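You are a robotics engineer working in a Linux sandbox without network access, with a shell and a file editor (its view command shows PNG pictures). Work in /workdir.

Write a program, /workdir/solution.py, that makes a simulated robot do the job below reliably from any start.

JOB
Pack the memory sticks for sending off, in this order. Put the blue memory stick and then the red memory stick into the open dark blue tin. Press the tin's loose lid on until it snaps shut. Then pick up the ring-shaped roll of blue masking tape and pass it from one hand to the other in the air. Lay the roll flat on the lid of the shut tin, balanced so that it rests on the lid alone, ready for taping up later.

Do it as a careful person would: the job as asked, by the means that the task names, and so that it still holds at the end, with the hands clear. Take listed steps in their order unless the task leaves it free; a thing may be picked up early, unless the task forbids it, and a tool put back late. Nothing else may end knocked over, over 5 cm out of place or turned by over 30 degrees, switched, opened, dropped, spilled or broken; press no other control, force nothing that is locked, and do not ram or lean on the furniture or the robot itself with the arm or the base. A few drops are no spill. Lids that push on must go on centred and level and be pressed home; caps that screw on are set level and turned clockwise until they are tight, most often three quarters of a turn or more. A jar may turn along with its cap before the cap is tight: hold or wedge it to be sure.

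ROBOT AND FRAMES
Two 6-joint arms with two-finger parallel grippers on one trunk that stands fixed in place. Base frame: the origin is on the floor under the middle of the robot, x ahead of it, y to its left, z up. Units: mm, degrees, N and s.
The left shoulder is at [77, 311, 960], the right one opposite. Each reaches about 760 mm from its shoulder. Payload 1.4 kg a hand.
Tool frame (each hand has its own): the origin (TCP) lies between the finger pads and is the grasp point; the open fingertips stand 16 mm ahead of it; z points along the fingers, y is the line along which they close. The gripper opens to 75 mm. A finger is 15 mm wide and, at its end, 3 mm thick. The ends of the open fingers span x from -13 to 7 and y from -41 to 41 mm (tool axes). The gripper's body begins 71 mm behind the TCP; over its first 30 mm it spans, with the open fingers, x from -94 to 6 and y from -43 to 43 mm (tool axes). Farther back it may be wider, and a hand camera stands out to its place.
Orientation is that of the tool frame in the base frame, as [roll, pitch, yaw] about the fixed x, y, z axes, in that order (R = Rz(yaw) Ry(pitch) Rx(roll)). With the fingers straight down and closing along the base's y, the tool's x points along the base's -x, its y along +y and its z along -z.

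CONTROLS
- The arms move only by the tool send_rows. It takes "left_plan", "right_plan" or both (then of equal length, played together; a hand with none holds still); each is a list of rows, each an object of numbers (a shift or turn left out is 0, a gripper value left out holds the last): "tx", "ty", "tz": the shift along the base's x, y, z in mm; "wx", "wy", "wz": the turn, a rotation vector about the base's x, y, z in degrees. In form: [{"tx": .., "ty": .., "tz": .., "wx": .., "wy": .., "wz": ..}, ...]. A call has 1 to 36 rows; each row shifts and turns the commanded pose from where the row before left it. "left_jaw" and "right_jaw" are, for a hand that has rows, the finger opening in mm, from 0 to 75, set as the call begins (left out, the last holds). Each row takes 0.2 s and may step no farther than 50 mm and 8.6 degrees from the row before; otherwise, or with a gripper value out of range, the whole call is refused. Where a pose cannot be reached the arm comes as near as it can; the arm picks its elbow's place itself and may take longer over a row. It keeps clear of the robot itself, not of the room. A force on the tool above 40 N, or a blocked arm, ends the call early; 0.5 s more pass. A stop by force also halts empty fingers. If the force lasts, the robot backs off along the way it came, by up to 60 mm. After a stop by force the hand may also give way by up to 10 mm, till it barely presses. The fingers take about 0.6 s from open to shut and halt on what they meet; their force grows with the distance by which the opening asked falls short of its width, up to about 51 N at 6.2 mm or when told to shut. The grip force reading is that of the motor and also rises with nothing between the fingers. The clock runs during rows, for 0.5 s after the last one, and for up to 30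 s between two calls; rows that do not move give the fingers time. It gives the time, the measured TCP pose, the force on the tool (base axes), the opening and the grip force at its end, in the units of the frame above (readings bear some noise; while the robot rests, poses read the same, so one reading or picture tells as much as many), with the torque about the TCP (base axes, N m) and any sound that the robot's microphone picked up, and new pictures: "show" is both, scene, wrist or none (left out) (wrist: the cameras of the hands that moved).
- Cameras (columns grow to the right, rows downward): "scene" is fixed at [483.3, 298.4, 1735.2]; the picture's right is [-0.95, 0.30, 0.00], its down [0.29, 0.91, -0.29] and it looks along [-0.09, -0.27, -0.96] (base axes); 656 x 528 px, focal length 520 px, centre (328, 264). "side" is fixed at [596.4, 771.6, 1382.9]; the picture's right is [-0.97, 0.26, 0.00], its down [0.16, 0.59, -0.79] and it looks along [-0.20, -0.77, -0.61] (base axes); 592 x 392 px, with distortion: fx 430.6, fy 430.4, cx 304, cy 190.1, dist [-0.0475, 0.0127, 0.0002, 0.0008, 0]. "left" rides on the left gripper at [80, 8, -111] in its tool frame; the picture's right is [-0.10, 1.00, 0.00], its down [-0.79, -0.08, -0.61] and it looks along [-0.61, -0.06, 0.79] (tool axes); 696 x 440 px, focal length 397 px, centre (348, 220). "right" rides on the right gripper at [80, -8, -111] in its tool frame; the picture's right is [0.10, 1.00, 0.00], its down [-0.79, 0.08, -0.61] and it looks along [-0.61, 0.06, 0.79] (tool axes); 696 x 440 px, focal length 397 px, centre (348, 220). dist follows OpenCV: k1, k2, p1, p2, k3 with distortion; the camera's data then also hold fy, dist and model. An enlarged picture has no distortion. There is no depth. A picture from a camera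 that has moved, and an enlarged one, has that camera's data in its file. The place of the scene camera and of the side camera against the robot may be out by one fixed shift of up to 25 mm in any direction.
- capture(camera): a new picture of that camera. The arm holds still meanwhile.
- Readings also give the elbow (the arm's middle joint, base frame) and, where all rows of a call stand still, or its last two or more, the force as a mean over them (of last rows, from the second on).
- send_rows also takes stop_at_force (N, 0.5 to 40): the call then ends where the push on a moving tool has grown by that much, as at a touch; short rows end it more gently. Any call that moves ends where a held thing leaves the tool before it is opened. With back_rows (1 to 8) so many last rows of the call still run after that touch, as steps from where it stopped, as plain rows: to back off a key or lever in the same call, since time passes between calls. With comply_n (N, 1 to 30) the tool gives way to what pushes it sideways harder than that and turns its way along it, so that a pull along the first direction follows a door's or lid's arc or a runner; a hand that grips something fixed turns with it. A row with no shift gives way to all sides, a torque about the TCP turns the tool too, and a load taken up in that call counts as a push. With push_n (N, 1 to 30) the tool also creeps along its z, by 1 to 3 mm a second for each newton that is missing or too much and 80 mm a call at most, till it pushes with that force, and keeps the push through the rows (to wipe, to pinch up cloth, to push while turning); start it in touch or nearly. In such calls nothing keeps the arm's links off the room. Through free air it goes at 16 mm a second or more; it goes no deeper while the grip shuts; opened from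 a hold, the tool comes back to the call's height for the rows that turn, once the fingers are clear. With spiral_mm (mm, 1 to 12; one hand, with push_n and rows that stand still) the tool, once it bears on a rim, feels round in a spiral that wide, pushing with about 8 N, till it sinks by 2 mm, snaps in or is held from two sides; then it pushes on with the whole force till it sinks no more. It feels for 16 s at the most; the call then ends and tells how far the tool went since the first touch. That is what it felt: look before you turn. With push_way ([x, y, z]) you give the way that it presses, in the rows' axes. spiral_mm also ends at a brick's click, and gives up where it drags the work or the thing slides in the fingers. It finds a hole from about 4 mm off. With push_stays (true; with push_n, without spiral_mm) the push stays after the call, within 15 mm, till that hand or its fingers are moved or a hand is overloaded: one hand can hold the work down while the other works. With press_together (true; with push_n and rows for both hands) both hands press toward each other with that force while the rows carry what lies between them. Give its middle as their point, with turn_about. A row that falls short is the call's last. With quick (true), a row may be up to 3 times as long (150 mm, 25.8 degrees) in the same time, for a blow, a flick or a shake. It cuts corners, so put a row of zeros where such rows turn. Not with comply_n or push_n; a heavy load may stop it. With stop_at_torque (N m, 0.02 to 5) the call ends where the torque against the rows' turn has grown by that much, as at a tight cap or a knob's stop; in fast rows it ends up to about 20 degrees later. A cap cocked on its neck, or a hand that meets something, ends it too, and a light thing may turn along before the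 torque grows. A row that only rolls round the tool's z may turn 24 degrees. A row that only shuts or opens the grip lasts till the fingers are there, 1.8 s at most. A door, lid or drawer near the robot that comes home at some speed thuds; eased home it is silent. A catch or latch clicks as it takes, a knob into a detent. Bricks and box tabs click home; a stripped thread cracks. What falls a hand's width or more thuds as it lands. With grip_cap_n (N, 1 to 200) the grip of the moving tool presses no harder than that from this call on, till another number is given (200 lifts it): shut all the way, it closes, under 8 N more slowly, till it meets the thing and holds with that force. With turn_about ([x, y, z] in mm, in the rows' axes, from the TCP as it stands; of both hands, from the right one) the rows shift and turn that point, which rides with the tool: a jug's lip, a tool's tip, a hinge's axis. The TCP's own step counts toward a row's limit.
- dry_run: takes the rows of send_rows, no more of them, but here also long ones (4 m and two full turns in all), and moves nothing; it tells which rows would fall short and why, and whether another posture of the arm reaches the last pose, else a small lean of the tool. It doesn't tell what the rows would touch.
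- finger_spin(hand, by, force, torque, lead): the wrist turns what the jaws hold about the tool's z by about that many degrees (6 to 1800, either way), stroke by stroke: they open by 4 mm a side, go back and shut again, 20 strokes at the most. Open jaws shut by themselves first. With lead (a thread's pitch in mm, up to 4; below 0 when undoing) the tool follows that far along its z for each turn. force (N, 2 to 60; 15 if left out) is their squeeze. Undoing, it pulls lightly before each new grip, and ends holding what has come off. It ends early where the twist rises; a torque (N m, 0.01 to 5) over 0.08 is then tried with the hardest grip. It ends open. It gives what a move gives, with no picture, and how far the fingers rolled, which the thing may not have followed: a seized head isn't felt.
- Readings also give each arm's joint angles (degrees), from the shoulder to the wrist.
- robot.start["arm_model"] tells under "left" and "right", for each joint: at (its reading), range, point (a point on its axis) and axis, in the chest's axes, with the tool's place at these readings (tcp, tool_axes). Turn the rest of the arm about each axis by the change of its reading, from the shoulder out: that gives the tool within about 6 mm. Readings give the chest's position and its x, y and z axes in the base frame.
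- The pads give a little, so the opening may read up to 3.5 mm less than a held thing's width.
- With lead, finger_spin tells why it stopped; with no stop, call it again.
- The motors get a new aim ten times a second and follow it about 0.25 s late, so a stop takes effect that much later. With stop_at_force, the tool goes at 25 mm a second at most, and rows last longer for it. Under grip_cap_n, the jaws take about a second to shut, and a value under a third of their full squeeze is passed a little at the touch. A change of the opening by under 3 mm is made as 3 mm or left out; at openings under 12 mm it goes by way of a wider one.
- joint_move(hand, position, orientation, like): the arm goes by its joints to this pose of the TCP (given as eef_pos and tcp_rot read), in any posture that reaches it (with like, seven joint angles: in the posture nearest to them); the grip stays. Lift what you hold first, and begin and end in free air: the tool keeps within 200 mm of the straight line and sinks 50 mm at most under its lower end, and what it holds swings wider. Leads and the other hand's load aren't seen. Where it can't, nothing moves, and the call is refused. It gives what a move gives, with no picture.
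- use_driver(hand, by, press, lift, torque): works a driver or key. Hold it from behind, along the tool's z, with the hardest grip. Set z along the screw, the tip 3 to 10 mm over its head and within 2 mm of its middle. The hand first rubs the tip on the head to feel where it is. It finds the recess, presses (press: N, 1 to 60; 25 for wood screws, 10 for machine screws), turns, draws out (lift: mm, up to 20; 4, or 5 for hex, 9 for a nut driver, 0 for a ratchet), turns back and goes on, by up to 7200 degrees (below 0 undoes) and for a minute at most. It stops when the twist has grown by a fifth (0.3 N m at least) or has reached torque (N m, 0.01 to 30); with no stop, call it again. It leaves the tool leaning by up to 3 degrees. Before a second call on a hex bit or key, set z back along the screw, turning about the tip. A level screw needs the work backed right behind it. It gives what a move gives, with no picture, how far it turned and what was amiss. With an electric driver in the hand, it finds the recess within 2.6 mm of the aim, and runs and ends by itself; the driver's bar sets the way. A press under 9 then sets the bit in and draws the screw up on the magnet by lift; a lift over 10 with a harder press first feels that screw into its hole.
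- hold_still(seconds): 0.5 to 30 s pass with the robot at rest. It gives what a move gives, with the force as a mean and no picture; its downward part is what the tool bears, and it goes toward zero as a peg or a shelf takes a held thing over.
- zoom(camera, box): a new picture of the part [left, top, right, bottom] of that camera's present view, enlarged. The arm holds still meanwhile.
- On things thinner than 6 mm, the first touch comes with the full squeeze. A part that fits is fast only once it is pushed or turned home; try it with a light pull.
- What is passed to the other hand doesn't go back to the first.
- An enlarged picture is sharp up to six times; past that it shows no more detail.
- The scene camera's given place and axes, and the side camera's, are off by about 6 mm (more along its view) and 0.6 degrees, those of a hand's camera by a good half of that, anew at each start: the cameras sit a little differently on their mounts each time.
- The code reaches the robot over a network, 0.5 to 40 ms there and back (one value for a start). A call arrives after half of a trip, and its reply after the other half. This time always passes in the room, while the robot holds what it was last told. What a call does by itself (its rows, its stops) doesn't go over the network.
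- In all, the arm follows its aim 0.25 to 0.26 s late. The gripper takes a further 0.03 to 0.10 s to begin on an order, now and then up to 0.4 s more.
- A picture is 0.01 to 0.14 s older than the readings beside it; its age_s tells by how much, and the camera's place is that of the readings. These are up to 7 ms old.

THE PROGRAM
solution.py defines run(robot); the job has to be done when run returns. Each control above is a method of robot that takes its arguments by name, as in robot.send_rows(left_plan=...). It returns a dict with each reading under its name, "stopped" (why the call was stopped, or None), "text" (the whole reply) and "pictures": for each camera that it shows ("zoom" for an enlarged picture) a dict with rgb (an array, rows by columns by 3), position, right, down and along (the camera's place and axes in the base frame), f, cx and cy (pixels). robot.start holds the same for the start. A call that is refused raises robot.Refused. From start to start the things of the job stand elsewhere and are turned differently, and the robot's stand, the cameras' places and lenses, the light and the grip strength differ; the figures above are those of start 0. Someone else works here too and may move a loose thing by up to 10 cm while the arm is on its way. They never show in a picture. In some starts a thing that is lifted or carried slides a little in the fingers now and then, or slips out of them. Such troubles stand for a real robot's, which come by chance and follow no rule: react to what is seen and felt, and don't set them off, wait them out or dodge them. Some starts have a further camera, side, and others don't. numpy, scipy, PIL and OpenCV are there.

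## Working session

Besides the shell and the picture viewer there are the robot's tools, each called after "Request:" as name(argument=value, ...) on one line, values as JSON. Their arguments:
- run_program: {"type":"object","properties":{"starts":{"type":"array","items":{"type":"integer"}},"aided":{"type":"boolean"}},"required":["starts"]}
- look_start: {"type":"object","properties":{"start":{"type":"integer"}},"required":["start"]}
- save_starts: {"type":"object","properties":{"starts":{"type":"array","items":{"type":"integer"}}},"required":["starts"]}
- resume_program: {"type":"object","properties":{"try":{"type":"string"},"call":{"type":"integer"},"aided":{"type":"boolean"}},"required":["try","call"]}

Start 0 reads:
clock: 0.0
left_eef_pos: [265.9, 459.3, 957.8]
left_tcp_rot: [179.3, -0.1, -179.7]
left_contact_force: [0.3, 0.3, 0.5]
left_moment: [0.02, 0.03, 0.0]
left_opening: 74.9
left_gripper_force: 0.0
left_joint angles: [-32.2, 5.2, 0.0, 104.2, 70.2, 90.6, -31.9]
left_elbow: [96.9, 323.0, 1222.8]
right_eef_pos: [299.5, -146.9, 1005.7]
right_tcp_rot: [179.5, 0.2, -179.9]
right_contact_force: [-0.9, -0.2, -0.4]
right_moment: [0.01, -0.03, -0.01]
right_opening: 74.9
right_gripper_force: 0.2
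right_joint angles: [28.2, 10.9, 0.0, 86.8, 82.0, 89.6, 28.1]
right_elbow: [120.9, -267.1, 1219.0]
chest position: [0.1, 0.1, 960.0]
chest axes: [[1.0, 0.0, 0.0], [0.0, 1.0, 0.0], [0.0, 0.0, 1.0]]
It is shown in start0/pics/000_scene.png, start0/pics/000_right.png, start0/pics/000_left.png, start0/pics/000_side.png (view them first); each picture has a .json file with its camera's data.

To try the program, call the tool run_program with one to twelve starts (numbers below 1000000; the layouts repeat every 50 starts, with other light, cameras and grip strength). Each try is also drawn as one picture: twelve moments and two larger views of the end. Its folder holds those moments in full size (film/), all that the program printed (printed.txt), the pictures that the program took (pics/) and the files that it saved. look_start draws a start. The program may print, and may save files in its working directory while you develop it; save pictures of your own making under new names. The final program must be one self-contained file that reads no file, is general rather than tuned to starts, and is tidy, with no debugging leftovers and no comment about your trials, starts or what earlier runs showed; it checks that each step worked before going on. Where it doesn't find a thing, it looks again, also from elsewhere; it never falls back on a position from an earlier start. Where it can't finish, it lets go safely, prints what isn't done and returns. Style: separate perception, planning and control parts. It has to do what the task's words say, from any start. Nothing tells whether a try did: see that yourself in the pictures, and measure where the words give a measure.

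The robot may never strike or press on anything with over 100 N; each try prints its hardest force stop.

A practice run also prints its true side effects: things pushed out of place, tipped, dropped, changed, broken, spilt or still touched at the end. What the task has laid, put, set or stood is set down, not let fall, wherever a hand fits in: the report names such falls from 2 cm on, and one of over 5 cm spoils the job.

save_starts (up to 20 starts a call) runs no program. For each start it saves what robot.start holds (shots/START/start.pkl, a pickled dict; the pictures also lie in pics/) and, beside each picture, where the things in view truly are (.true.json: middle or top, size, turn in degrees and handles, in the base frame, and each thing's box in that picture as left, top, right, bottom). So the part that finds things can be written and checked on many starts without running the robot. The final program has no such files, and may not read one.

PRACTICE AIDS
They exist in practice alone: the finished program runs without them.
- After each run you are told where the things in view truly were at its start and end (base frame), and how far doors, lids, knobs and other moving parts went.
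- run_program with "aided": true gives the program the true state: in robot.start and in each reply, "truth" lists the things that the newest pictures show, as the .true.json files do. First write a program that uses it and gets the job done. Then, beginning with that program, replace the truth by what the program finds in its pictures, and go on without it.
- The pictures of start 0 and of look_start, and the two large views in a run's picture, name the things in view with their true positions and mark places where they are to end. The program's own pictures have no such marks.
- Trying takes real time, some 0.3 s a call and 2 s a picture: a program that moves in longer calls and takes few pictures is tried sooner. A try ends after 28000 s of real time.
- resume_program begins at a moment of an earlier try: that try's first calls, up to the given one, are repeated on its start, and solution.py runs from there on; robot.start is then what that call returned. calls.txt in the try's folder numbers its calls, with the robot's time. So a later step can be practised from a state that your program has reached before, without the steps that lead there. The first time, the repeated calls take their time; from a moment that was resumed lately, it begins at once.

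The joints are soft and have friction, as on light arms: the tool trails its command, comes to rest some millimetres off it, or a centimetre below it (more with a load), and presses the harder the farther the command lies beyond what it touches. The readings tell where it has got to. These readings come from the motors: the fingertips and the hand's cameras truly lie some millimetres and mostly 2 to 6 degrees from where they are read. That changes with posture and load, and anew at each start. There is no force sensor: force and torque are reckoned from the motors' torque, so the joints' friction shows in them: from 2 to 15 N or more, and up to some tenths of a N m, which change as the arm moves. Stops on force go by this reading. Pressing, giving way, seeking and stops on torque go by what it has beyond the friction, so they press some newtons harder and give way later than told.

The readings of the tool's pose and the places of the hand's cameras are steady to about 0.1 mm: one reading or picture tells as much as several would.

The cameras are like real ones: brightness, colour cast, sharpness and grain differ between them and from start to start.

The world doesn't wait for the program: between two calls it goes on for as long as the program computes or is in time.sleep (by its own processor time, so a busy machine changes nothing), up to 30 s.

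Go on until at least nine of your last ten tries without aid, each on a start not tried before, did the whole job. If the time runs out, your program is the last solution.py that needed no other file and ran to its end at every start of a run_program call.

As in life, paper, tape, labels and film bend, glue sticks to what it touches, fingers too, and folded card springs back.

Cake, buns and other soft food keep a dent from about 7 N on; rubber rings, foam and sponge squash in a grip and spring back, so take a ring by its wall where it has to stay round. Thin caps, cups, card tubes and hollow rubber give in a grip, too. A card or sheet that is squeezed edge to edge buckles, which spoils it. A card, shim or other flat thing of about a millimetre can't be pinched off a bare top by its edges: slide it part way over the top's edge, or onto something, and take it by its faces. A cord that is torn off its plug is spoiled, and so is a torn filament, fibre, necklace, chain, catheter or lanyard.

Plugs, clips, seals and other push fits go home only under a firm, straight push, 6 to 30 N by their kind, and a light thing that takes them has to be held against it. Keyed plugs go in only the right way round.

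```bash
cd /workdir; ls -laR . | head -60; nproc; free -g; python3 -c "import cv2, numpy, scipy; print(cv2.__version__, numpy.__version__, scipy.__version__)"; python3 --version; for f in start0/pics/*.json; do echo $f; cat $f; echo; done
```

```text
.:
total 16
drwxr-xr-x  4 agent agent 4096 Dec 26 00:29 .
drwxr-xr-x 22 root  root  4096 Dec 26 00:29 ..
drwxr-xr-x  2 agent agent 4096 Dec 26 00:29 pics
drwxr-xr-x  3 agent agent 4096 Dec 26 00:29 start0

./pics:
total 8
drwxr-xr-x 2 agent agent 4096 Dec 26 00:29 .
drwxr-xr-x 4 agent agent 4096 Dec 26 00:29 ..

./start0:
total 12
drwxr-xr-x 3 agent agent 4096 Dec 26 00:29 .
drwxr-xr-x 4 agent agent 4096 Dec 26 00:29 ..
drwxr-xr-x 2 agent agent 4096 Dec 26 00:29 pics

./start0/pics:
total 1764
drwxr-xr-x 2 agent agent   4096 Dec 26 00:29 .
drwxr-xr-x 3 agent agent   4096 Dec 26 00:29 ..
-rw-r--r-- 1 agent agent    195 Jan  1  1970 000_left.json
-rw-r--r-- 1 agent agent 397586 Jan  1  1970 000_left.png
-rw-r--r-- 1 agent agent    193 Jan  1  1970 000_right.json
-rw-r--r-- 1 agent agent 431650 Jan  1  1970 000_right.png
-rw-r--r-- 1 agent agent    195 Jan  1  1970 000_scene.json
-rw-r--r-- 1 agent agent 599788 Jan  1  1970 000_scene.png
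-rw-r--r-- 1 agent agent    273 Jan  1  1970 000_side.json
-rw-r--r-- 1 agent agent 340417 Jan  1  1970 000_side.png
2
               total        used        free      shared  buff/cache   available
Mem:               3           0           3           0           0           3
Swap:              0           0           0
4.12.0 2.3.5 1.16.1
Python 3.13.15
start0/pics/000_left.json
{"position": [185.3, 465.7, 1067.6], "right": [0.0918, 0.9957, 0.0118], "down": [0.7883, -0.0799, 0.61], "along": [0.6083, -0.0467, -0.7923], "f": 397.4, "cx": 348.0, "cy": 220.0, "age_s": 0.051}
start0/pics/000_right.json
{"position": [218.7, -155.2, 1116.8], "right": [-0.1, 0.9949, 0.0083], "down": [0.7852, 0.0738, 0.6149], "along": [0.6112, 0.068, -0.7886], "f": 397.4, "cx": 348.0, "cy": 220.0, "age_s": 0.026}
start0/pics/000_scene.json
{"position": [483.3, 298.4, 1735.2], "right": [-0.9532, 0.3024, 0.0], "down": [0.2898, 0.9136, -0.2853], "along": [-0.0863, -0.2719, -0.9584], "f": 520.5, "cx": 328.0, "cy": 264.0, "age_s": 0.04}
start0/pics/000_side.json
{"position": [596.4, 771.6, 1382.9], "right": [-0.9669, 0.2551, 0.0], "down": [0.1554, 0.5889, -0.7931], "along": [-0.2023, -0.7669, -0.609], "f": 430.6, "cx": 304.0, "cy": 190.1, "fy": 430.4, "dist": [-0.0475, 0.0127, 0.0002, 0.0008, 0], "model": "radial", "age_s": 0.043}
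```

View /workdir/start0/pics/000_scene.png

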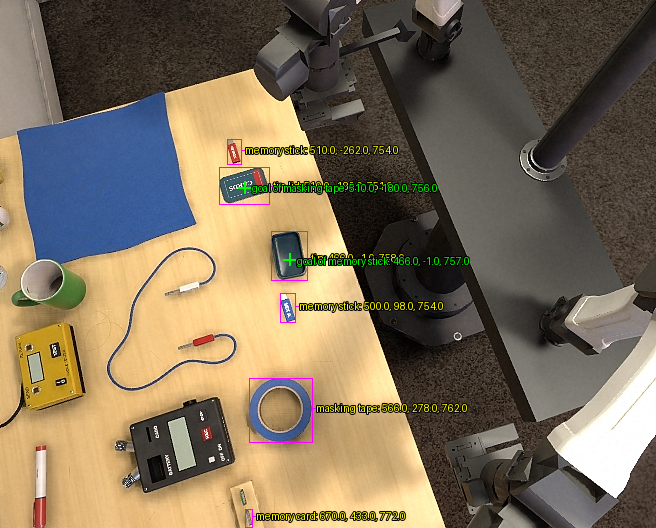

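View /workdir/start0/pics/000_right.png

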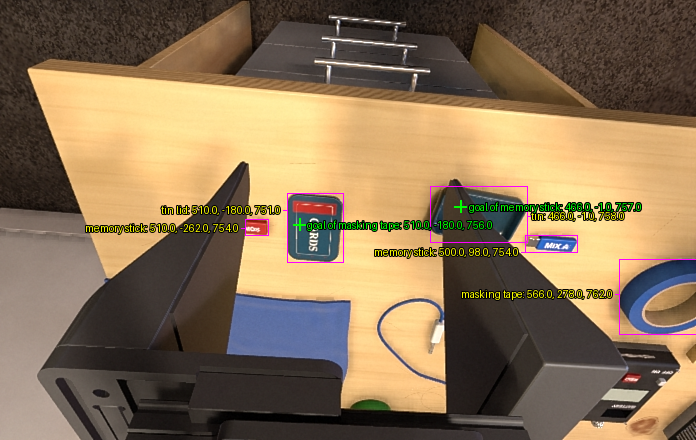

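View /workdir/start0/pics/000_left.png

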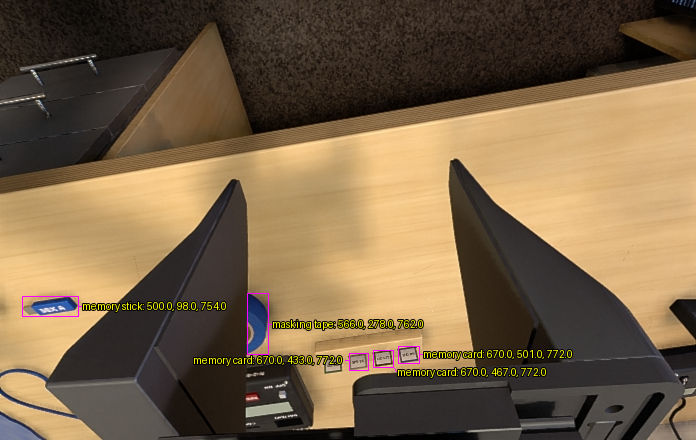

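View /workdir/start0/pics/000_side.png

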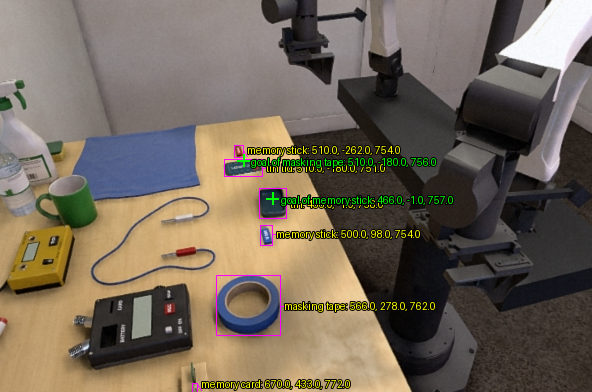

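Request:
save_starts(starts=[0,1,2,3,4,5,6,7,8,9,10,11,12,13,14,15,16,17,18,19])

```text
shots/0: start.pkl, pics/000_scene.true.json, pics/000_right.true.json, pics/000_left.true.json, pics/000_side.true.json
shots/1: start.pkl, pics/000_scene.true.json, pics/000_right.true.json, pics/000_left.true.json, pics/000_side.true.json
shots/2: start.pkl, pics/000_scene.true.json, pics/000_right.true.json, pics/000_left.true.json, pics/000_side.true.json
shots/3: start.pkl, pics/000_scene.true.json, pics/000_right.true.json, pics/000_left.true.json, pics/000_side.true.json
shots/4: start.pkl, pics/000_scene.true.json, pics/000_right.true.json, pics/000_left.true.json, pics/000_side.true.json
shots/5: start.pkl, pics/000_scene.true.json, pics/000_right.true.json, pics/000_left.true.json, pics/000_side.true.json
shots/6: start.pkl, pics/000_scene.true.json, pics/000_right.true.json, pics/000_left.true.json, pics/000_side.true.json
shots/7: start.pkl, pics/000_scene.true.json, pics/000_right.true.json, pics/000_left.true.json, pics/000_side.true.json
shots/8: start.pkl, pics/000_scene.true.json, pics/000_right.true.json, pics/000_left.true.json, pics/000_side.true.json
shots/9: start.pkl, pics/000_scene.true.json, pics/000_right.true.json, pics/000_left.true.json, pics/000_side.true.json
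shots/10: start.pkl, pics/000_scene.true.json, pics/000_right.true.json, pics/000_left.true.json, pics/000_side.true.json
shots/11: start.pkl, pics/000_scene.true.json, pics/000_right.true.json, pics/000_left.true.json, pics/000_side.true.json
shots/12: start.pkl, pics/000_scene.true.json, pics/000_right.true.json, pics/000_left.true.json, pics/000_side.true.json
shots/13: start.pkl, pics/000_scene.true.json, pics/000_right.true.json, pics/000_left.true.json, pics/000_side.true.json
shots/14: start.pkl, pics/000_scene.true.json, pics/000_right.true.json, pics/000_left.true.json, pics/000_side.true.json
shots/15: start.pkl, pics/000_scene.true.json, pics/000_right.true.json, pics/000_left.true.json, pics/000_side.true.json
shots/16: start.pkl, pics/000_scene.true.json, pics/000_right.true.json, pics/000_left.true.json, pics/000_side.true.json
shots/17: start.pkl, pics/000_scene.true.json, pics/000_right.true.json, pics/000_left.true.json, pics/000_side.true.json
shots/18: start.pkl, pics/000_scene.true.json, pics/000_right.true.json, pics/000_left.true.json, pics/000_side.true.json
shots/19: start.pkl, pics/000_scene.true.json, pics/000_right.true.json, pics/000_left.true.json, pics/000_side.true.json
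```

```bash
cd /workdir; ls -la shots/0 shots/0/pics; cat shots/0/pics/000_scene.true.json; echo; python3 -c "
import pickle
s=pickle.load(open('shots/0/start.pkl','rb'))
for k,v in s.items():
    if k=='pictures':
        for c,p in v.items(): print(c,{a:(b.shape if a=='rgb' else b) for a,b in p.items()})
    else: print(k,':',v)
"
```

```text
shots/0:
total 3508
drwxr-xr-x  3 agent agent    4096 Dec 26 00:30 .
drwxr-xr-x 22 agent agent    4096 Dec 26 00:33 ..
drwxr-xr-x  2 agent agent    4096 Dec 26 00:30 pics
-rw-r--r--  1 agent agent 3577847 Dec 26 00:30 start.pkl

shots/0/pics:
total 1784
drwxr-xr-x 2 agent agent   4096 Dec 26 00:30 .
drwxr-xr-x 3 agent agent   4096 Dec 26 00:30 ..
-rw-r--r-- 1 agent agent    195 Jan  1  1970 000_left.json
-rw-r--r-- 1 agent agent 402258 Jan  1  1970 000_left.png
-rw-r--r-- 1 agent agent   1281 Jan  1  1970 000_left.true.json
-rw-r--r-- 1 agent agent    193 Jan  1  1970 000_right.json
-rw-r--r-- 1 agent agent 436902 Jan  1  1970 000_right.png
-rw-r--r-- 1 agent agent   1283 Jan  1  1970 000_right.true.json
-rw-r--r-- 1 agent agent    195 Jan  1  1970 000_scene.json
-rw-r--r-- 1 agent agent 593531 Jan  1  1970 000_scene.png
-rw-r--r-- 1 agent agent   1312 Jan  1  1970 000_scene.true.json
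-rw-r--r-- 1 agent agent    273 Jan  1  1970 000_side.json
-rw-r--r-- 1 agent agent 346393 Jan  1  1970 000_side.png
-rw-r--r-- 1 agent agent   1312 Jan  1  1970 000_side.true.json
{"time_s": 0.0, "things": [{"name": "memory stick", "centre": [500.0, 98.0, 754.0], "size": [18.0, 8.0, 56.0], "yaw": 0.0, "tilt": 90, "foot_top_z": [750.0, 758.0], "box": [280, 293, 295, 322]}, {"name": "tin", "centre": [466.0, -1.0, 758.0], "size": [94.0, 59.0, 17.0], "yaw": 84.0, "tilt": 0, "foot_top_z": [750.0, 767.0], "box": [271, 231, 307, 280]}, {"name": "memory stick", "centre": [510.0, -262.0, 754.0], "size": [18.0, 8.0, 56.0], "yaw": 0.0, "tilt": 90, "foot_top_z": [750.0, 758.0], "box": [227, 139, 241, 164]}, {"name": "masking tape", "centre": [566.0, 278.0, 762.0], "size": [112.0, 112.0, 25.0], "yaw": -128.0, "tilt": 0, "foot_top_z": [750.0, 775.0], "box": [249, 378, 312, 442]}, {"name": "tin lid", "centre": [510.0, -180.0, 751.0], "size": [96.0, 61.0, 3.0], "yaw": 0.0, "tilt": 0, "foot_top_z": [750.0, 753.0], "box": [219, 167, 269, 204]}, {"name": "memory card", "centre": [670.0, 467.0, 772.0], "size": [24.0, 2.0, 32.0], "yaw": -90.0, "tilt": 0, "foot_top_z": [756.0, 788.0]}, {"name": "memory card", "centre": [670.0, 501.0, 772.0], "size": [24.0, 2.0, 32.0], "yaw": -90.0, "tilt": 0, "foot_top_z": [756.0, 788.0]}, {"name": "memory card", "centre": [670.0, 433.0, 772.0], "size": [24.0, 2.0, 32.0], "yaw": -90.0, "tilt": 0, "foot_top_z": [756.0, 788.0], "box": [245, 509, 252, 527]}]}
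stopped : None
text : clock: 0.0
left_eef_pos: [265.9, 459.3, 957.8]
left_tcp_rot: [179.3, -0.1, -179.7]
left_contact_force: [0.3, 0.3, 0.5]
left_moment: [0.02, 0.03, 0.0]
left_opening: 74.9
left_gripper_force: 0.0
left_joint angles: [-32.2, 5.2, 0.0, 104.2, 70.2, 90.6, -31.9]
left_elbow: [96.9, 323.0, 1222.8]
right_eef_pos: [299.5, -146.9, 1005.7]
right_tcp_rot: [179.5, 0.2, -179.9]
right_contact_force: [-0.9, -0.2, -0.4]
right_moment: [0.01, -0.03, -0.01]
right_opening: 74.9
right_gripper_force: 0.2
right_joint angles: [28.2, 10.9, 0.0, 86.8, 82.0, 89.6, 28.1]
right_elbow: [120.9, -267.1, 1219.0]
chest position: [0.1, 0.1, 960.0]
chest axes: [[1.0, 0.0, 0.0], [0.0, 1.0, 0.0], [0.0, 0.0, 1.0]]
clock : 0.0
left_eef_pos : [265.9, 459.3, 957.8]
left_tcp_rot : [179.3, -0.1, -179.7]
left_contact_force : [0.3, 0.3, 0.5]
left_moment : [0.02, 0.03, 0.0]
left_opening : 74.9
left_gripper_force : 0.0
left_joint angles : [-32.2, 5.2, 0.0, 104.2, 70.2, 90.6, -31.9]
left_elbow : [96.9, 323.0, 1222.8]
right_eef_pos : [299.5, -146.9, 1005.7]
right_tcp_rot : [179.5, 0.2, -179.9]
right_contact_force : [-0.9, -0.2, -0.4]
right_moment : [0.01, -0.03, -0.01]
right_opening : 74.9
right_gripper_force : 0.2
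right_joint angles : [28.2, 10.9, 0.0, 86.8, 82.0, 89.6, 28.1]
right_elbow : [120.9, -267.1, 1219.0]
chest position : [0.1, 0.1, 960.0]
chest axes : [[1.0, 0.0, 0.0], [0.0, 1.0, 0.0], [0.0, 0.0, 1.0]]
scene {'position': array([ 483.3,  298.4, 1735.2]), 'right': array([-0.9532,  0.3024,  0.    ]), 'down': array([ 0.2898,  0.9136, -0.2853]), 'along': array([-0.0863, -0.2719, -0.9584]), 'f': 520.5, 'cx': 328.0, 'cy': 264.0, 'age_s': 0.04, 'rgb': (528, 656, 3)}
right {'position': array([ 218.7, -155.2, 1116.8]), 'right': array([-0.1   ,  0.9949,  0.0083]), 'down': array([0.7852, 0.0738, 0.6149]), 'along': array([ 0.6112,  0.068 , -0.7886]), 'f': 397.4, 'cx': 348.0, 'cy': 220.0, 'age_s': 0.026, 'rgb': (440, 696, 3)}
left {'position': array([ 185.3,  465.7, 1067.6]), 'right': array([0.0918, 0.9957, 0.0118]), 'down': array([ 0.7883, -0.0799,  0.61  ]), 'along': array([ 0.6083, -0.0467, -0.7923]), 'f': 397.4, 'cx': 348.0, 'cy': 220.0, 'age_s': 0.051, 'rgb': (440, 696, 3)}
side {'position': array([ 596.4,  771.6, 1382.9]), 'right': array([-0.9669,  0.2551,  0.    ]), 'down': array([ 0.1554,  0.5889, -0.7931]), 'along': array([-0.2023, -0.7669, -0.609 ]), 'f': 430.6, 'cx': 304.0, 'cy': 190.1, 'fy': 430.4, 'dist': array([-0.0475,  0.0127,  0.0002,  0.0008,  0.    ]), 'model': 'radial', 'age_s': 0.043, 'rgb': (392, 592, 3)}
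arm_model : {'left': {'at': [-32.2, 5.23, 0.0, 104.23, 70.23, 90.61, -31.87], 'range': [[-148.0, 173.0], [-88.0, 118.0], [0.0, 0.0], [2.0, 175.0], [-88.0, 88.0], [2.0, 178.0], [-118.0, 118.0]], 'point': [[60.0, 300.0, -40.9], [76.9, 310.6, 0.0], [76.9, 310.6, 0.0], [97.3, 323.5, 262.9], [309.7, 457.2, 237.8], [343.4, 478.5, 164.0], [310.0, 457.9, 128.5]], 'axis': [[0.0, 0.0, -1.0], [-0.5328, 0.8462, 0.0], [0.0, 0.0, 0.0], [-0.5328, 0.8462, 0.0], [-0.5328, 0.8462, 0.0], [0.8462, 0.5328, 0.0053], [0.0012, -0.0118, 0.9999]], 'slides': [False, False, False, False, False, False, False], 'tcp': [265.8, 459.2, -2.4], 'tool_axes': [[-1.0, -0.0057, 0.0011], [-0.0057, 0.9999, 0.0118], [-0.0012, 0.0118, -0.9999]]}, 'right': {'at': [28.24, 10.88, 0.0, 86.77, 81.96, 89.64, 28.09], 'range': [[-148.0, 173.0], [-88.0, 118.0], [0.0, 0.0], [2.0, 175.0], [-88.0, 88.0], [2.0, 178.0], [-118.0, 118.0]], 'point': [[60.0, -300.0, -40.9], [77.6, -290.5, 0.0], [77.6, -290.5, 0.0], [121.5, -266.9, 259.3], [342.4, -148.3, 286.1], [377.7, -129.3, 212.4], [343.0, -147.7, 176.8]], 'axis': [[0.0, 0.0, 1.0], [-0.4732, 0.8809, 0.0], [0.0, 0.0, 0.0], [-0.4732, 0.8809, 0.0], [-0.4732, 0.8809, 0.0], [-0.8809, -0.4732, -0.0069], [0.0031, 0.0088, -1.0]], 'slides': [False, False, False, False, False, False, False], 'tcp': [299.4, -146.7, 45.7], 'tool_axes': [[-1.0, -0.0026, -0.0031], [-0.0026, 1.0, 0.0088], [0.0031, 0.0088, -1.0]]}}
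```

Request:
save_starts(starts=[20,21,22,23,24,25,26,27,28,29])

```text
shots/20: start.pkl, pics/000_scene.true.json, pics/000_right.true.json, pics/000_left.true.json, pics/000_side.true.json
shots/21: start.pkl, pics/000_scene.true.json, pics/000_right.true.json, pics/000_left.true.json, pics/000_side.true.json
shots/22: start.pkl, pics/000_scene.true.json, pics/000_right.true.json, pics/000_left.true.json, pics/000_side.true.json
shots/23: start.pkl, pics/000_scene.true.json, pics/000_right.true.json, pics/000_left.true.json, pics/000_side.true.json
shots/24: start.pkl, pics/000_scene.true.json, pics/000_right.true.json, pics/000_left.true.json, pics/000_side.true.json
shots/25: start.pkl, pics/000_scene.true.json, pics/000_right.true.json, pics/000_left.true.json, pics/000_side.true.json
shots/26: start.pkl, pics/000_scene.true.json, pics/000_right.true.json, pics/000_left.true.json, pics/000_side.true.json
shots/27: start.pkl, pics/000_scene.true.json, pics/000_right.true.json, pics/000_left.true.json, pics/000_side.true.json
shots/28: start.pkl, pics/000_scene.true.json, pics/000_right.true.json, pics/000_left.true.json, pics/000_side.true.json
shots/29: start.pkl, pics/000_scene.true.json, pics/000_right.true.json, pics/000_left.true.json, pics/000_side.true.json
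```

```bash
cd /workdir; cat > summ.py <<'E'
import pickle,json,glob,sys,numpy as np
for i in sorted(int(p.split('/')[1]) for p in glob.glob('shots/*')):
    s=pickle.load(open(f'shots/{i}/start.pkl','rb'))
    th={}
    for f in glob.glob(f'shots/{i}/pics/*.true.json'):
        for t in json.load(open(f))['things']:
            th[(t['name'],tuple(t['centre']))]=t
    print(i, list(s['pictures']), s['left_eef_pos'], s['right_eef_pos'], s['chest position'], np.round(s['pictures']['scene']['position']), s['pictures']['scene']['rgb'].shape, s['pictures']['scene']['f'], s['pictures']['left']['f'],s['pictures']['left']['rgb'].shape)
    for k,t in sorted(th.items()):
        if t['name']=='memory card': continue
        print('    ',t['name'],t['centre'],t['size'],t['yaw'],t['tilt'],t['foot_top_z'])
E
python3 summ.py
```

```text
0 ['scene', 'right', 'left', 'side'] [265.9, 459.3, 957.8] [299.5, -146.9, 1005.7] [0.1, 0.1, 960.0] [ 483.  298. 1735.] (528, 656, 3) 520.5 397.4 (440, 696, 3)
     masking tape [566.0, 278.0, 762.0] [112.0, 112.0, 25.0] -128.0 0 [750.0, 775.0]
     memory stick [500.0, 98.0, 754.0] [18.0, 8.0, 56.0] 0.0 90 [750.0, 758.0]
     memory stick [510.0, -262.0, 754.0] [18.0, 8.0, 56.0] 0.0 90 [750.0, 758.0]
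     tin [466.0, -1.0, 758.0] [94.0, 59.0, 17.0] 84.0 0 [750.0, 767.0]
     tin lid [510.0, -180.0, 751.0] [96.0, 61.0, 3.0] 0.0 0 [750.0, 753.0]
1 ['scene', 'right', 'left', 'side'] [277.2, 442.9, 956.0] [303.8, -138.4, 991.2] [-0.0, 0.1, 959.9] [ 303.  133. 1755.] (528, 656, 3) 630.9 397.4 (440, 696, 3)
     masking tape [455.0, 167.0, 762.0] [112.0, 112.0, 25.0] -76.0 0 [750.0, 775.0]
     memory stick [550.0, 98.0, 754.0] [18.0, 8.0, 56.0] 0.0 90 [750.0, 758.0]
     memory stick [560.0, -262.0, 754.0] [18.0, 8.0, 56.0] 0.0 90 [750.0, 758.0]
     tin [584.0, -80.0, 758.0] [94.0, 59.0, 17.0] -105.0 0 [750.0, 767.0]
     tin lid [560.0, -180.0, 751.0] [96.0, 61.0, 3.0] 0.0 0 [750.0, 753.0]
2 ['scene', 'right', 'left', 'side'] [273.8, 448.3, 956.5] [308.4, -125.5, 958.8] [-0.1, -0.1, 960.0] [ 546.   -2. 1747.] (528, 656, 3) 704.2 397.4 (440, 696, 3)
     card rack [670.0, 450.0, 759.0] [145.0, 40.0, 18.0] -90.0 0 [750.0, 768.0]
     masking tape [447.0, 235.0, 762.0] [112.0, 112.0, 25.0] -131.0 0 [750.0, 775.0]
     memory stick [500.0, 98.0, 754.0] [18.0, 8.0, 56.0] 0.0 90 [750.0, 758.0]
     memory stick [510.0, -262.0, 754.0] [18.0, 8.0, 56.0] 0.0 90 [750.0, 758.0]
     patch lead plug [685.0, 0.0, 756.0] [13.0, 13.0, 70.0] -112.0 90 [750.0, 763.0]
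     tin [505.0, -59.0, 758.0] [94.0, 59.0, 17.0] 42.0 0 [750.0, 767.0]
     tin lid [510.0, -180.0, 751.0] [96.0, 61.0, 3.0] 0.0 0 [750.0, 753.0]
3 ['scene', 'right', 'left', 'side'] [350.1, 180.3, 959.0] [305.8, -130.4, 958.3] [-0.1, 0.2, 960.0] [ 512.  139. 1707.] (528, 656, 3) 597.6 397.4 (440, 696, 3)Traceback (most recent call last):
  File "/workdir/summ.py", line 11, in <module>
    print('    ',t['name'],t['centre'],t['size'],t['yaw'],t['tilt'],t['foot_top_z'])
                                       ~^^^^^^^^
KeyError: 'size'
```

```bash
cd /workdir; cat > summ.py <<'E'
import pickle,json,glob,sys,numpy as np
for i in sorted(int(p.split('/')[1]) for p in glob.glob('shots/*')):
    s=pickle.load(open(f'shots/{i}/start.pkl','rb'))
    th={}
    for f in glob.glob(f'shots/{i}/pics/*.true.json'):
        for t in json.load(open(f))['things']:
            th[(t['name'],tuple(t.get('centre',[0])))]=t
    print(i, 'side' in s['pictures'], s['left_eef_pos'], s['right_eef_pos'], np.round(s['pictures']['scene']['position']), s['pictures']['scene']['f'])
    out=[]
    for k,t in sorted(th.items()):
        if t['name'] not in ('masking tape','memory stick','tin','tin lid'): continue
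        out.append(f"{t['name'][-5:]} {[int(v) for v in t['centre']]} {int(t['yaw'])}")
    print('    ',' | '.join(out), {tuple(t['size']) for t in th.values() if t['name'] in ('masking tape','memory stick','tin','tin lid')}-{(112,112,25),(18,8,56),(94,59,17),(96,61,3)})
E
python3 summ.py
python3 - <<'E'
import cv2,numpy as np
for k in range(0,30,6):
    ims=[cv2.imread(f'/workdir/shots/{i}/pics/000_scene.png') for i in range(k,k+6)]
    cv2.imwrite(f'/workdir/pics/m{k}.png',np.vstack([np.hstack(ims[:3]),np.hstack(ims[3:])]))
E
```

```text
0 True [265.9, 459.3, 957.8] [299.5, -146.9, 1005.7] [ 483.  298. 1735.] 520.5
      tape [566, 278, 762] -128 | stick [500, 98, 754] 0 | stick [510, -262, 754] 0 | tin [466, -1, 758] 84 | n lid [510, -180, 751] 0 set()
1 True [277.2, 442.9, 956.0] [303.8, -138.4, 991.2] [ 303.  133. 1755.] 630.9
      tape [455, 167, 762] -76 | stick [550, 98, 754] 0 | stick [560, -262, 754] 0 | tin [584, -80, 758] -105 | n lid [560, -180, 751] 0 set()
2 True [273.8, 448.3, 956.5] [308.4, -125.5, 958.8] [ 546.   -2. 1747.] 704.2
      tape [447, 235, 762] -131 | stick [500, 98, 754] 0 | stick [510, -262, 754] 0 | tin [505, -59, 758] 42 | n lid [510, -180, 751] 0 set()
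3 True [350.1, 180.3, 959.0] [305.8, -130.4, 958.3] [ 512.  139. 1707.] 597.6
      tape [440, 331, 762] 178 | stick [500, 148, 754] 0 | stick [510, -212, 754] 0 | tin [503, -34, 758] 48 | n lid [510, -130, 751] 0 set()
4 True [301.5, 142.1, 958.6] [311.9, -117.1, 959.1] [ 618.  -77. 1727.] 661.3
      tape [616, 254, 762] -3 | stick [550, 98, 754] 0 | stick [560, -262, 754] 0 | tin [475, -27, 758] 77 | n lid [560, -180, 751] 0 set()
5 True [346.5, 187.6, 958.4] [305.9, -131.0, 1008.8] [ 484.  203. 1711.] 488.8
      tape [415, 338, 762] -28 | stick [500, 148, 754] 0 | stick [510, -212, 754] 0 | tin [501, -54, 758] 157 | n lid [510, -130, 751] 0 set()
6 True [286.9, 426.0, 955.5] [336.8, -205.7, 979.9] [ 466.  378. 1706.] 598.7
      tape [515, 201, 762] -172 | stick [500, 48, 754] 0 | stick [510, -312, 754] 0 | tin [427, -104, 758] -58 | n lid [510, -230, 751] 0 set()
7 True [279.3, 442.9, 957.3] [305.7, -135.1, 1014.2] [ 592.  394. 2038.] 725.3
      tape [507, 247, 762] -43 | stick [450, 98, 754] 0 | stick [460, -262, 754] 0 | tin [385, -93, 758] -99 | n lid [460, -180, 751] 0 set()
8 True [354.3, 175.1, 958.4] [305.1, -132.2, 958.2] [ 598.  244. 1706.] 621.1
      tape [508, 298, 762] 37 | stick [450, 98, 754] 0 | stick [460, -262, 754] 0 | tin [492, -19, 758] 95 | n lid [460, -180, 751] 0 set()
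9 True [292.3, 416.5, 1006.8] [337.3, -205.4, 958.8] [ 307.  255. 1746.] 612.3
      tape [540, 186, 762] 102 | stick [500, 48, 754] 0 | stick [510, -312, 754] 0 | tin [391, -154, 758] 47 | n lid [510, -230, 751] 0 set()
10 True [283.4, 432.4, 957.1] [330.8, -214.6, 958.2] [ 596. -212. 1722.] 583.5
      tape [599, 216, 762] 33 | stick [550, 48, 754] 0 | stick [560, -312, 754] 0 | tin [506, -108, 758] -105 | n lid [560, -230, 751] 0 set()
11 True [302.4, 142.5, 958.0] [306.9, -130.3, 997.7] [ 502. -292. 2015.] 725.3
      tape [432, 243, 762] 64 | stick [500, 98, 754] 0 | stick [510, -262, 754] 0 | tin [489, -4, 758] 11 | n lid [510, -180, 751] 0 set()
12 True [293.6, 156.2, 1000.0] [264.8, -62.5, 959.1] [ 635.   49. 1717.] 686.8
      tape [526, 321, 762] -48 | stick [450, 148, 754] 0 | stick [460, -212, 754] 0 | tin [483, 41, 758] -75 | n lid [460, -130, 751] 0 set()
13 True [286.6, 427.3, 978.9] [341.5, -198.5, 958.3] [ 599.  108. 1744.] 605.0
      tape [530, 243, 762] -77 | stick [500, 48, 754] 0 | stick [510, -312, 754] 0 | tin [524, -139, 758] 2 | n lid [510, -230, 751] 0 set()
14 True [303.3, 138.7, 980.3] [258.8, -83.6, 1014.4] [ 510.  437. 1998.] 725.3
      tape [364, 289, 762] -136 | stick [450, 98, 754] 0 | stick [460, -262, 754] 0 | tin [478, 16, 758] -1 | n lid [460, -180, 751] 0 set()
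15 True [266.9, 457.6, 958.0] [342.9, -195.3, 958.5] [ 456.   95. 1766.] 589.4
      tape [468, 253, 762] 156 | stick [500, 98, 754] 0 | stick [510, -262, 754] 0 | tin [471, 3, 758] 88 | n lid [510, -180, 751] 0 set()
16 True [286.7, 425.1, 957.5] [337.2, -205.4, 958.9] [ 439.  253. 1748.] 593.3
      tape [468, 219, 762] 20 | stick [500, 48, 754] 0 | stick [510, -312, 754] 0 | tin [500, -127, 758] -58 | n lid [510, -230, 751] 0 set()
17 True [268.7, 453.5, 1002.1] [294.4, -155.1, 985.2] [ 266. -138. 1720.] 670.5
      tape [614, 335, 762] -158 | stick [550, 98, 754] 0 | stick [560, -262, 754] 0 | tin [606, -75, 758] 70 | n lid [560, -180, 751] 0 set()
18 True [332.4, 212.4, 957.9] [262.3, -70.8, 979.7] [ 477.  271. 1725.] 515.2
      tape [568, 340, 762] -105 | stick [550, 148, 754] 0 | stick [560, -212, 754] 0 | tin [562, 57, 758] 162 | n lid [560, -130, 751] 0 set()
19 True [350.4, 180.9, 958.5] [257.2, -92.7, 1010.1] [ 628.   42. 1722.] 631.9
      tape [465, 327, 762] -156 | stick [450, 98, 754] 0 | stick [460, -262, 754] 0 | tin [356, 19, 758] -167 | n lid [460, -180, 751] 0 set()
20 True [258.7, 469.0, 956.1] [295.2, -152.3, 1025.9] [ 297.  363. 1716.] 542.6
      tape [395, 327, 762] -36 | stick [450, 148, 754] 0 | stick [460, -212, 754] 0 | tin [463, -35, 758] 54 | n lid [460, -130, 751] 0 set()
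21 True [308.6, 131.0, 958.6] [300.9, -141.4, 1004.8] [ 612. -130. 1680.] 682.3
      tape [487, 265, 762] -10 | stick [500, 98, 754] 0 | stick [510, -262, 754] 0 | tin [452, -34, 758] 119 | n lid [510, -180, 751] 0 set()
22 True [263.8, 462.4, 983.4] [307.5, -128.1, 958.8] [ 330.  299. 1758.] 546.5
      tape [423, 316, 762] 164 | stick [500, 98, 754] 0 | stick [510, -262, 754] 0 | tin [397, 2, 758] -141 | n lid [510, -180, 751] 0 set()
23 True [308.7, 541.4, 959.9] [311.9, -115.8, 958.7] [ 374.  481. 1715.] 556.1
      tape [478, 359, 762] 95 | stick [500, 148, 754] 0 | stick [510, -212, 754] 0 | tin [462, 23, 758] -2 | n lid [510, -130, 751] 0 set()
24 True [265.8, 458.5, 957.9] [254.2, -101.6, 1017.0] [ 615.  176. 1733.] 587.5
      tape [515, 337, 762] -3 | stick [500, 98, 754] 0 | stick [510, -262, 754] 0 | tin [493, -33, 758] 163 | n lid [510, -180, 751] 0 set()
25 True [308.0, 131.2, 958.9] [255.4, -98.0, 1008.2] [ 585.   25. 2052.] 725.3
      tape [420, 268, 762] 66 | stick [500, 98, 754] 0 | stick [510, -262, 754] 0 | tin [541, -39, 758] 116 | n lid [510, -180, 751] 0 set()
26 True [293.2, 417.8, 978.4] [328.7, -217.9, 989.4] [ 444.  361. 2077.] 725.3
      tape [362, 176, 762] 8 | stick [450, 48, 754] 0 | stick [460, -312, 754] 0 | tin [355, -107, 758] -70 | n lid [460, -230, 751] 0 set()
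27 True [249.0, 478.2, 1013.9] [317.9, -101.0, 958.6] [ 377.  585. 2011.] 725.3
      tape [471, 339, 762] -117 | stick [500, 148, 754] 0 | stick [510, -212, 754] 0 | tin [507, 41, 758] 119 | n lid [510, -130, 751] 0 set()
28 True [283.7, 430.4, 956.2] [331.7, -212.4, 958.6] [ 458.  335. 1729.] 596.4
      tape [429, 223, 762] 116 | stick [500, 48, 754] 0 | stick [510, -312, 754] 0 | tin [504, -89, 758] 28 | n lid [510, -230, 751] 0 set()
29 True [272.7, 450.3, 957.6] [355.4, -170.9, 958.8] [ 552.  191. 1713.] 725.3
      tape [348, 156, 762] -100 | stick [450, 148, 754] 0 | stick [460, -212, 754] 0 | tin [398, -65, 758] -176 | n lid [460, -130, 751] 0 set()
```

View /workdir/pics/m0.png

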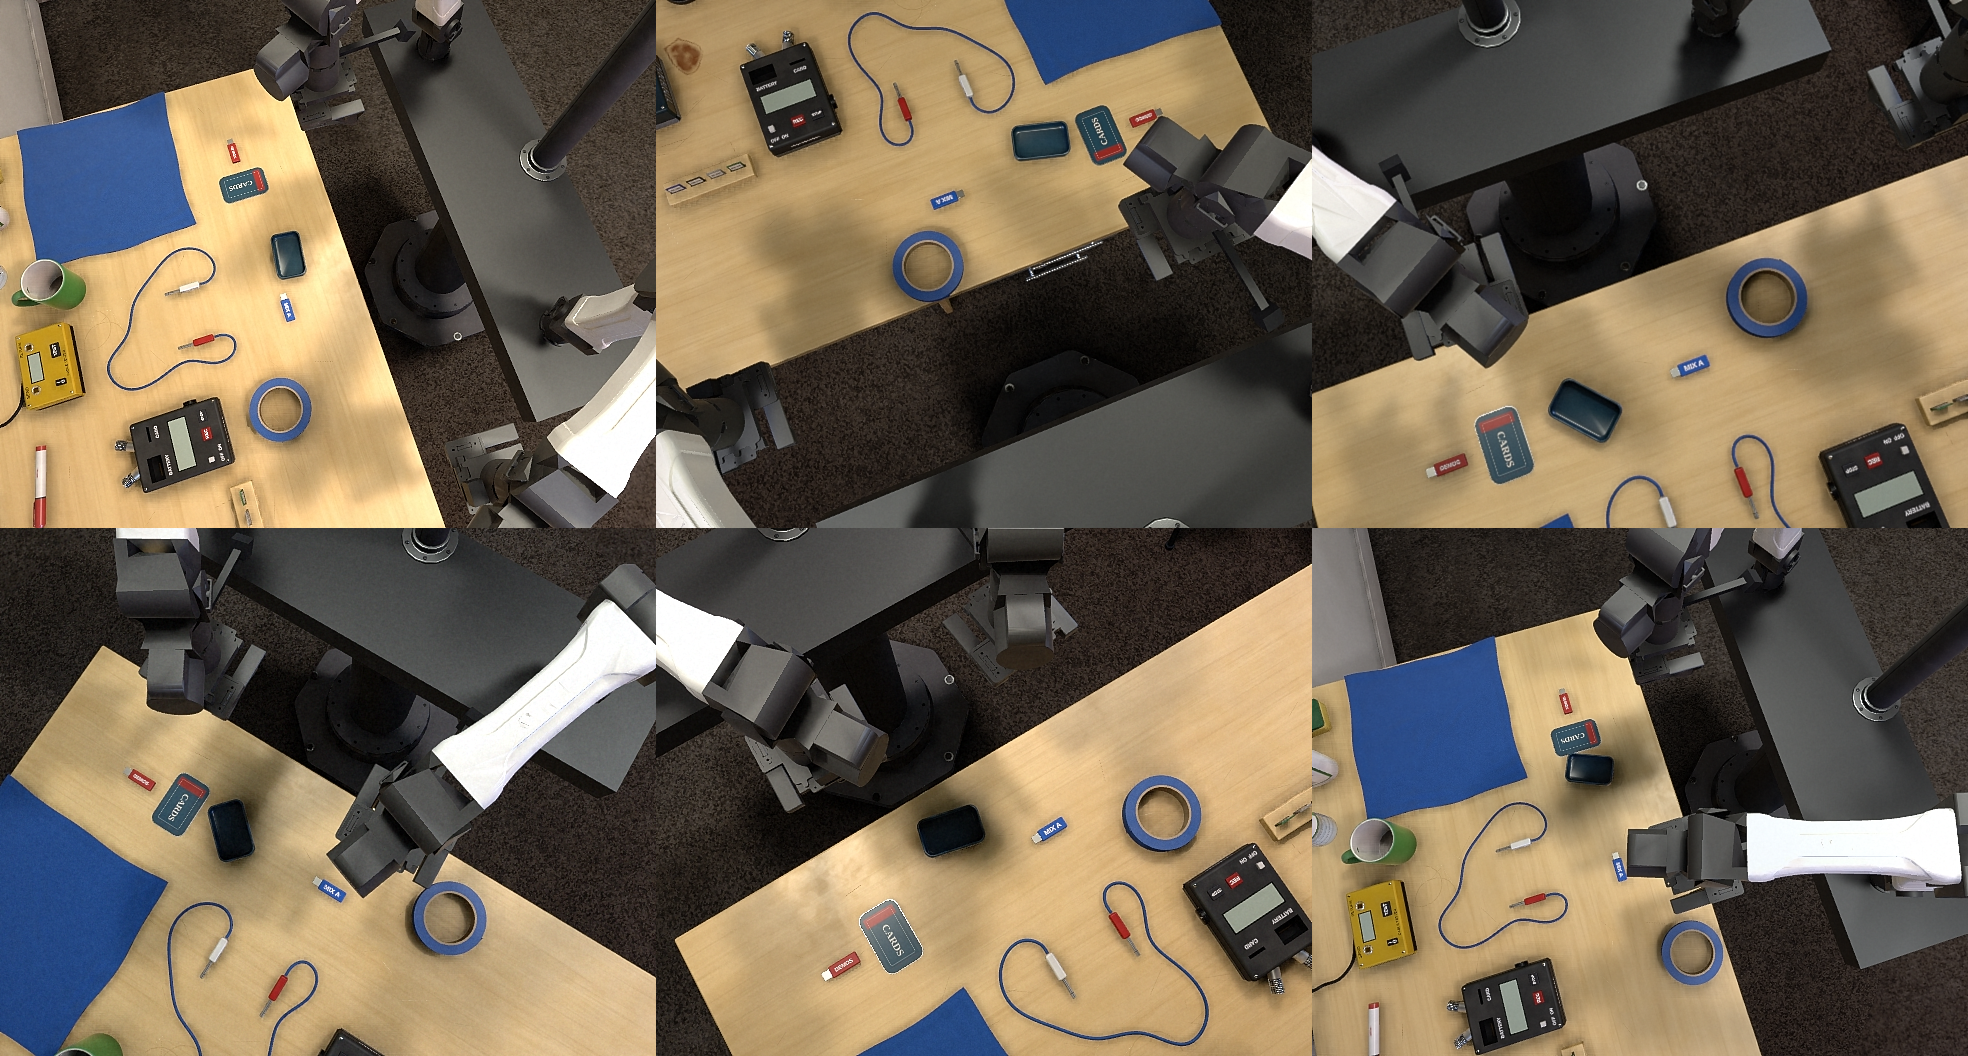

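```bash
cd /workdir; mkdir -p exp; cat > exp/base.py <<'E'
import numpy as np, pickle, time
from scipy.spatial.transform import Rotation as Rot
np.set_printoptions(precision=2,suppress=True,linewidth=160)
def rot(rpy): return Rot.from_euler('xyz',rpy,degrees=True).as_matrix()
def rv(v): return Rot.from_rotvec(np.array(v,float),degrees=True).as_matrix()
def rvec(R): return Rot.from_matrix(R).as_rotvec(degrees=True)
DOWN=np.diag([-1.,1,-1])
def down(yaw=0,pitch=0): return rv([0,0,yaw])@rv([0,pitch,0])@DOWN
LOG=[]
class B:
    def __init__(s,robot):
        s.r=robot; s.last=robot.start
    def rec(s,tag,rep):
        d={k:v for k,v in rep.items() if k!='pictures'}; d['tag']=tag
        d['pictures']=rep.get('pictures',{})
        LOG.append(d)
        if 'left_eef_pos' in rep: s.last=rep
        return rep
    def pose(s,h): return np.array(s.last[h+'_eef_pos']),rot(s.last[h+'_tcp_rot'])
    def rows(s,d,w,step=30,ang=7,still=0):
        n=int(max(1,np.ceil(np.linalg.norm(d)/step),np.ceil(np.linalg.norm(w)/ang)))
        return [dict(tx=d[0]/n,ty=d[1]/n,tz=d[2]/n,wx=w[0]/n,wy=w[1]/n,wz=w[2]/n) for _ in range(n)]+[{'tx':0}]*still
    def rel(s,h,d,w=(0,0,0),step=30,still=0,tag='',**kw):
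        d=[float(v) for v in d]; w=[float(v) for v in w]
        return s.rec(tag,s.r.send_rows(**{h+'_plan':s.rows(d,w,step,still=still)},**kw))
    def go(s,h,p,R,n=1,**kw):
        for i in range(n):
            p0,R0=s.pose(h)
            rep=s.rel(h,np.array(p)-p0,rvec(R@R0.T),**kw)
            p1,R1=s.pose(h)
            print('go',h,np.array(p),'err',p1-p,rvec(R1@R.T),'F',rep[h+'_contact_force'],rep['stopped'],rep['clock'])
        return rep
    def cap(s,c,tag=''): return s.rec(tag,s.r.capture(camera=c))
    def zoom(s,c,box,tag=''): return s.rec(tag,s.r.zoom(camera=c,box=[int(v) for v in box]))
    def save(s): pickle.dump(LOG,open('log.pkl','wb'))
def proj(p,P):
    d=np.array(P)-p['position']; return np.array([p['cx']+p['f']*(d@p['right'])/(d@p['along']),p['cy']+p['f']*(d@p['down'])/(d@p['along'])])
E
cat > exp/e1.py <<'E'
def run(robot):
    b=B(robot); b.rec('start',robot.start)
    T={t['name']:t for t in robot.start['truth']} if isinstance(robot.start['truth'],list) else robot.start['truth']
    print(robot.start['truth'])
    try:
        rep=b.go('right',[500,-180,830],down(),n=3)
        print(rep['text'])
        rep=b.cap('right'); print(rep['text'], rep.keys())
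        rep=b.zoom('right',[200,100,500,300]); print(rep['text'], {k:(v.shape if k=='rgb' else v) for k,v in rep['pictures']['zoom'].items()})
        side=robot.start['pictures']['side']
        u=proj(side,[520,-180,900]); b.zoom('side',[u[0]-90,max(0,u[1]-90),u[0]+90,u[1]+70])
        for d in ([1,0,0],[1,0,0],[1,0,0],[1,0,0],[-1,0,0],[-1,0,0],[-1,0,0],[-1,0,0],[0,1,0],[0,1,0],[0,1,0],[0,1,0],[0,-1,0],[0,-1,0],[0,-1,0],[0,-1,0],[0,0,2],[0,0,2],[0,0,2],[0,0,-2],[0,0,-2],[0,0,-2]):
            rep=b.rel('right',d); print(d,rep['right_eef_pos'],rep['right_tcp_rot'],rep['right_contact_force'],rep['clock'])
        b.go('right',[456,-1,830],down(-6),n=2); b.cap('right')
        b.go('right',[456,-1,830],down(84),n=2); b.cap('right')
        b.zoom('right',[200,60,500,300])
        b.go('right',[500,98,800],down(90),n=2); b.cap('right')
        b.zoom('right',[200,60,500,300])
        b.go('right',[450,-60,900],down(0),n=2)
        rep=b.rel('right',[0,0,0],right_jaw=0,still=3); print(rep['text']); b.cap('right')
        b.go('left',[450,250,900],down(-90,-45),n=2); b.cap('left')
        b.go('right',[450,-60,900],down(90),n=2,right_jaw=30); b.cap('left')
    finally: b.save()
E
cat exp/base.py exp/e1.py > solution.py
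```

```text
(no output)
```

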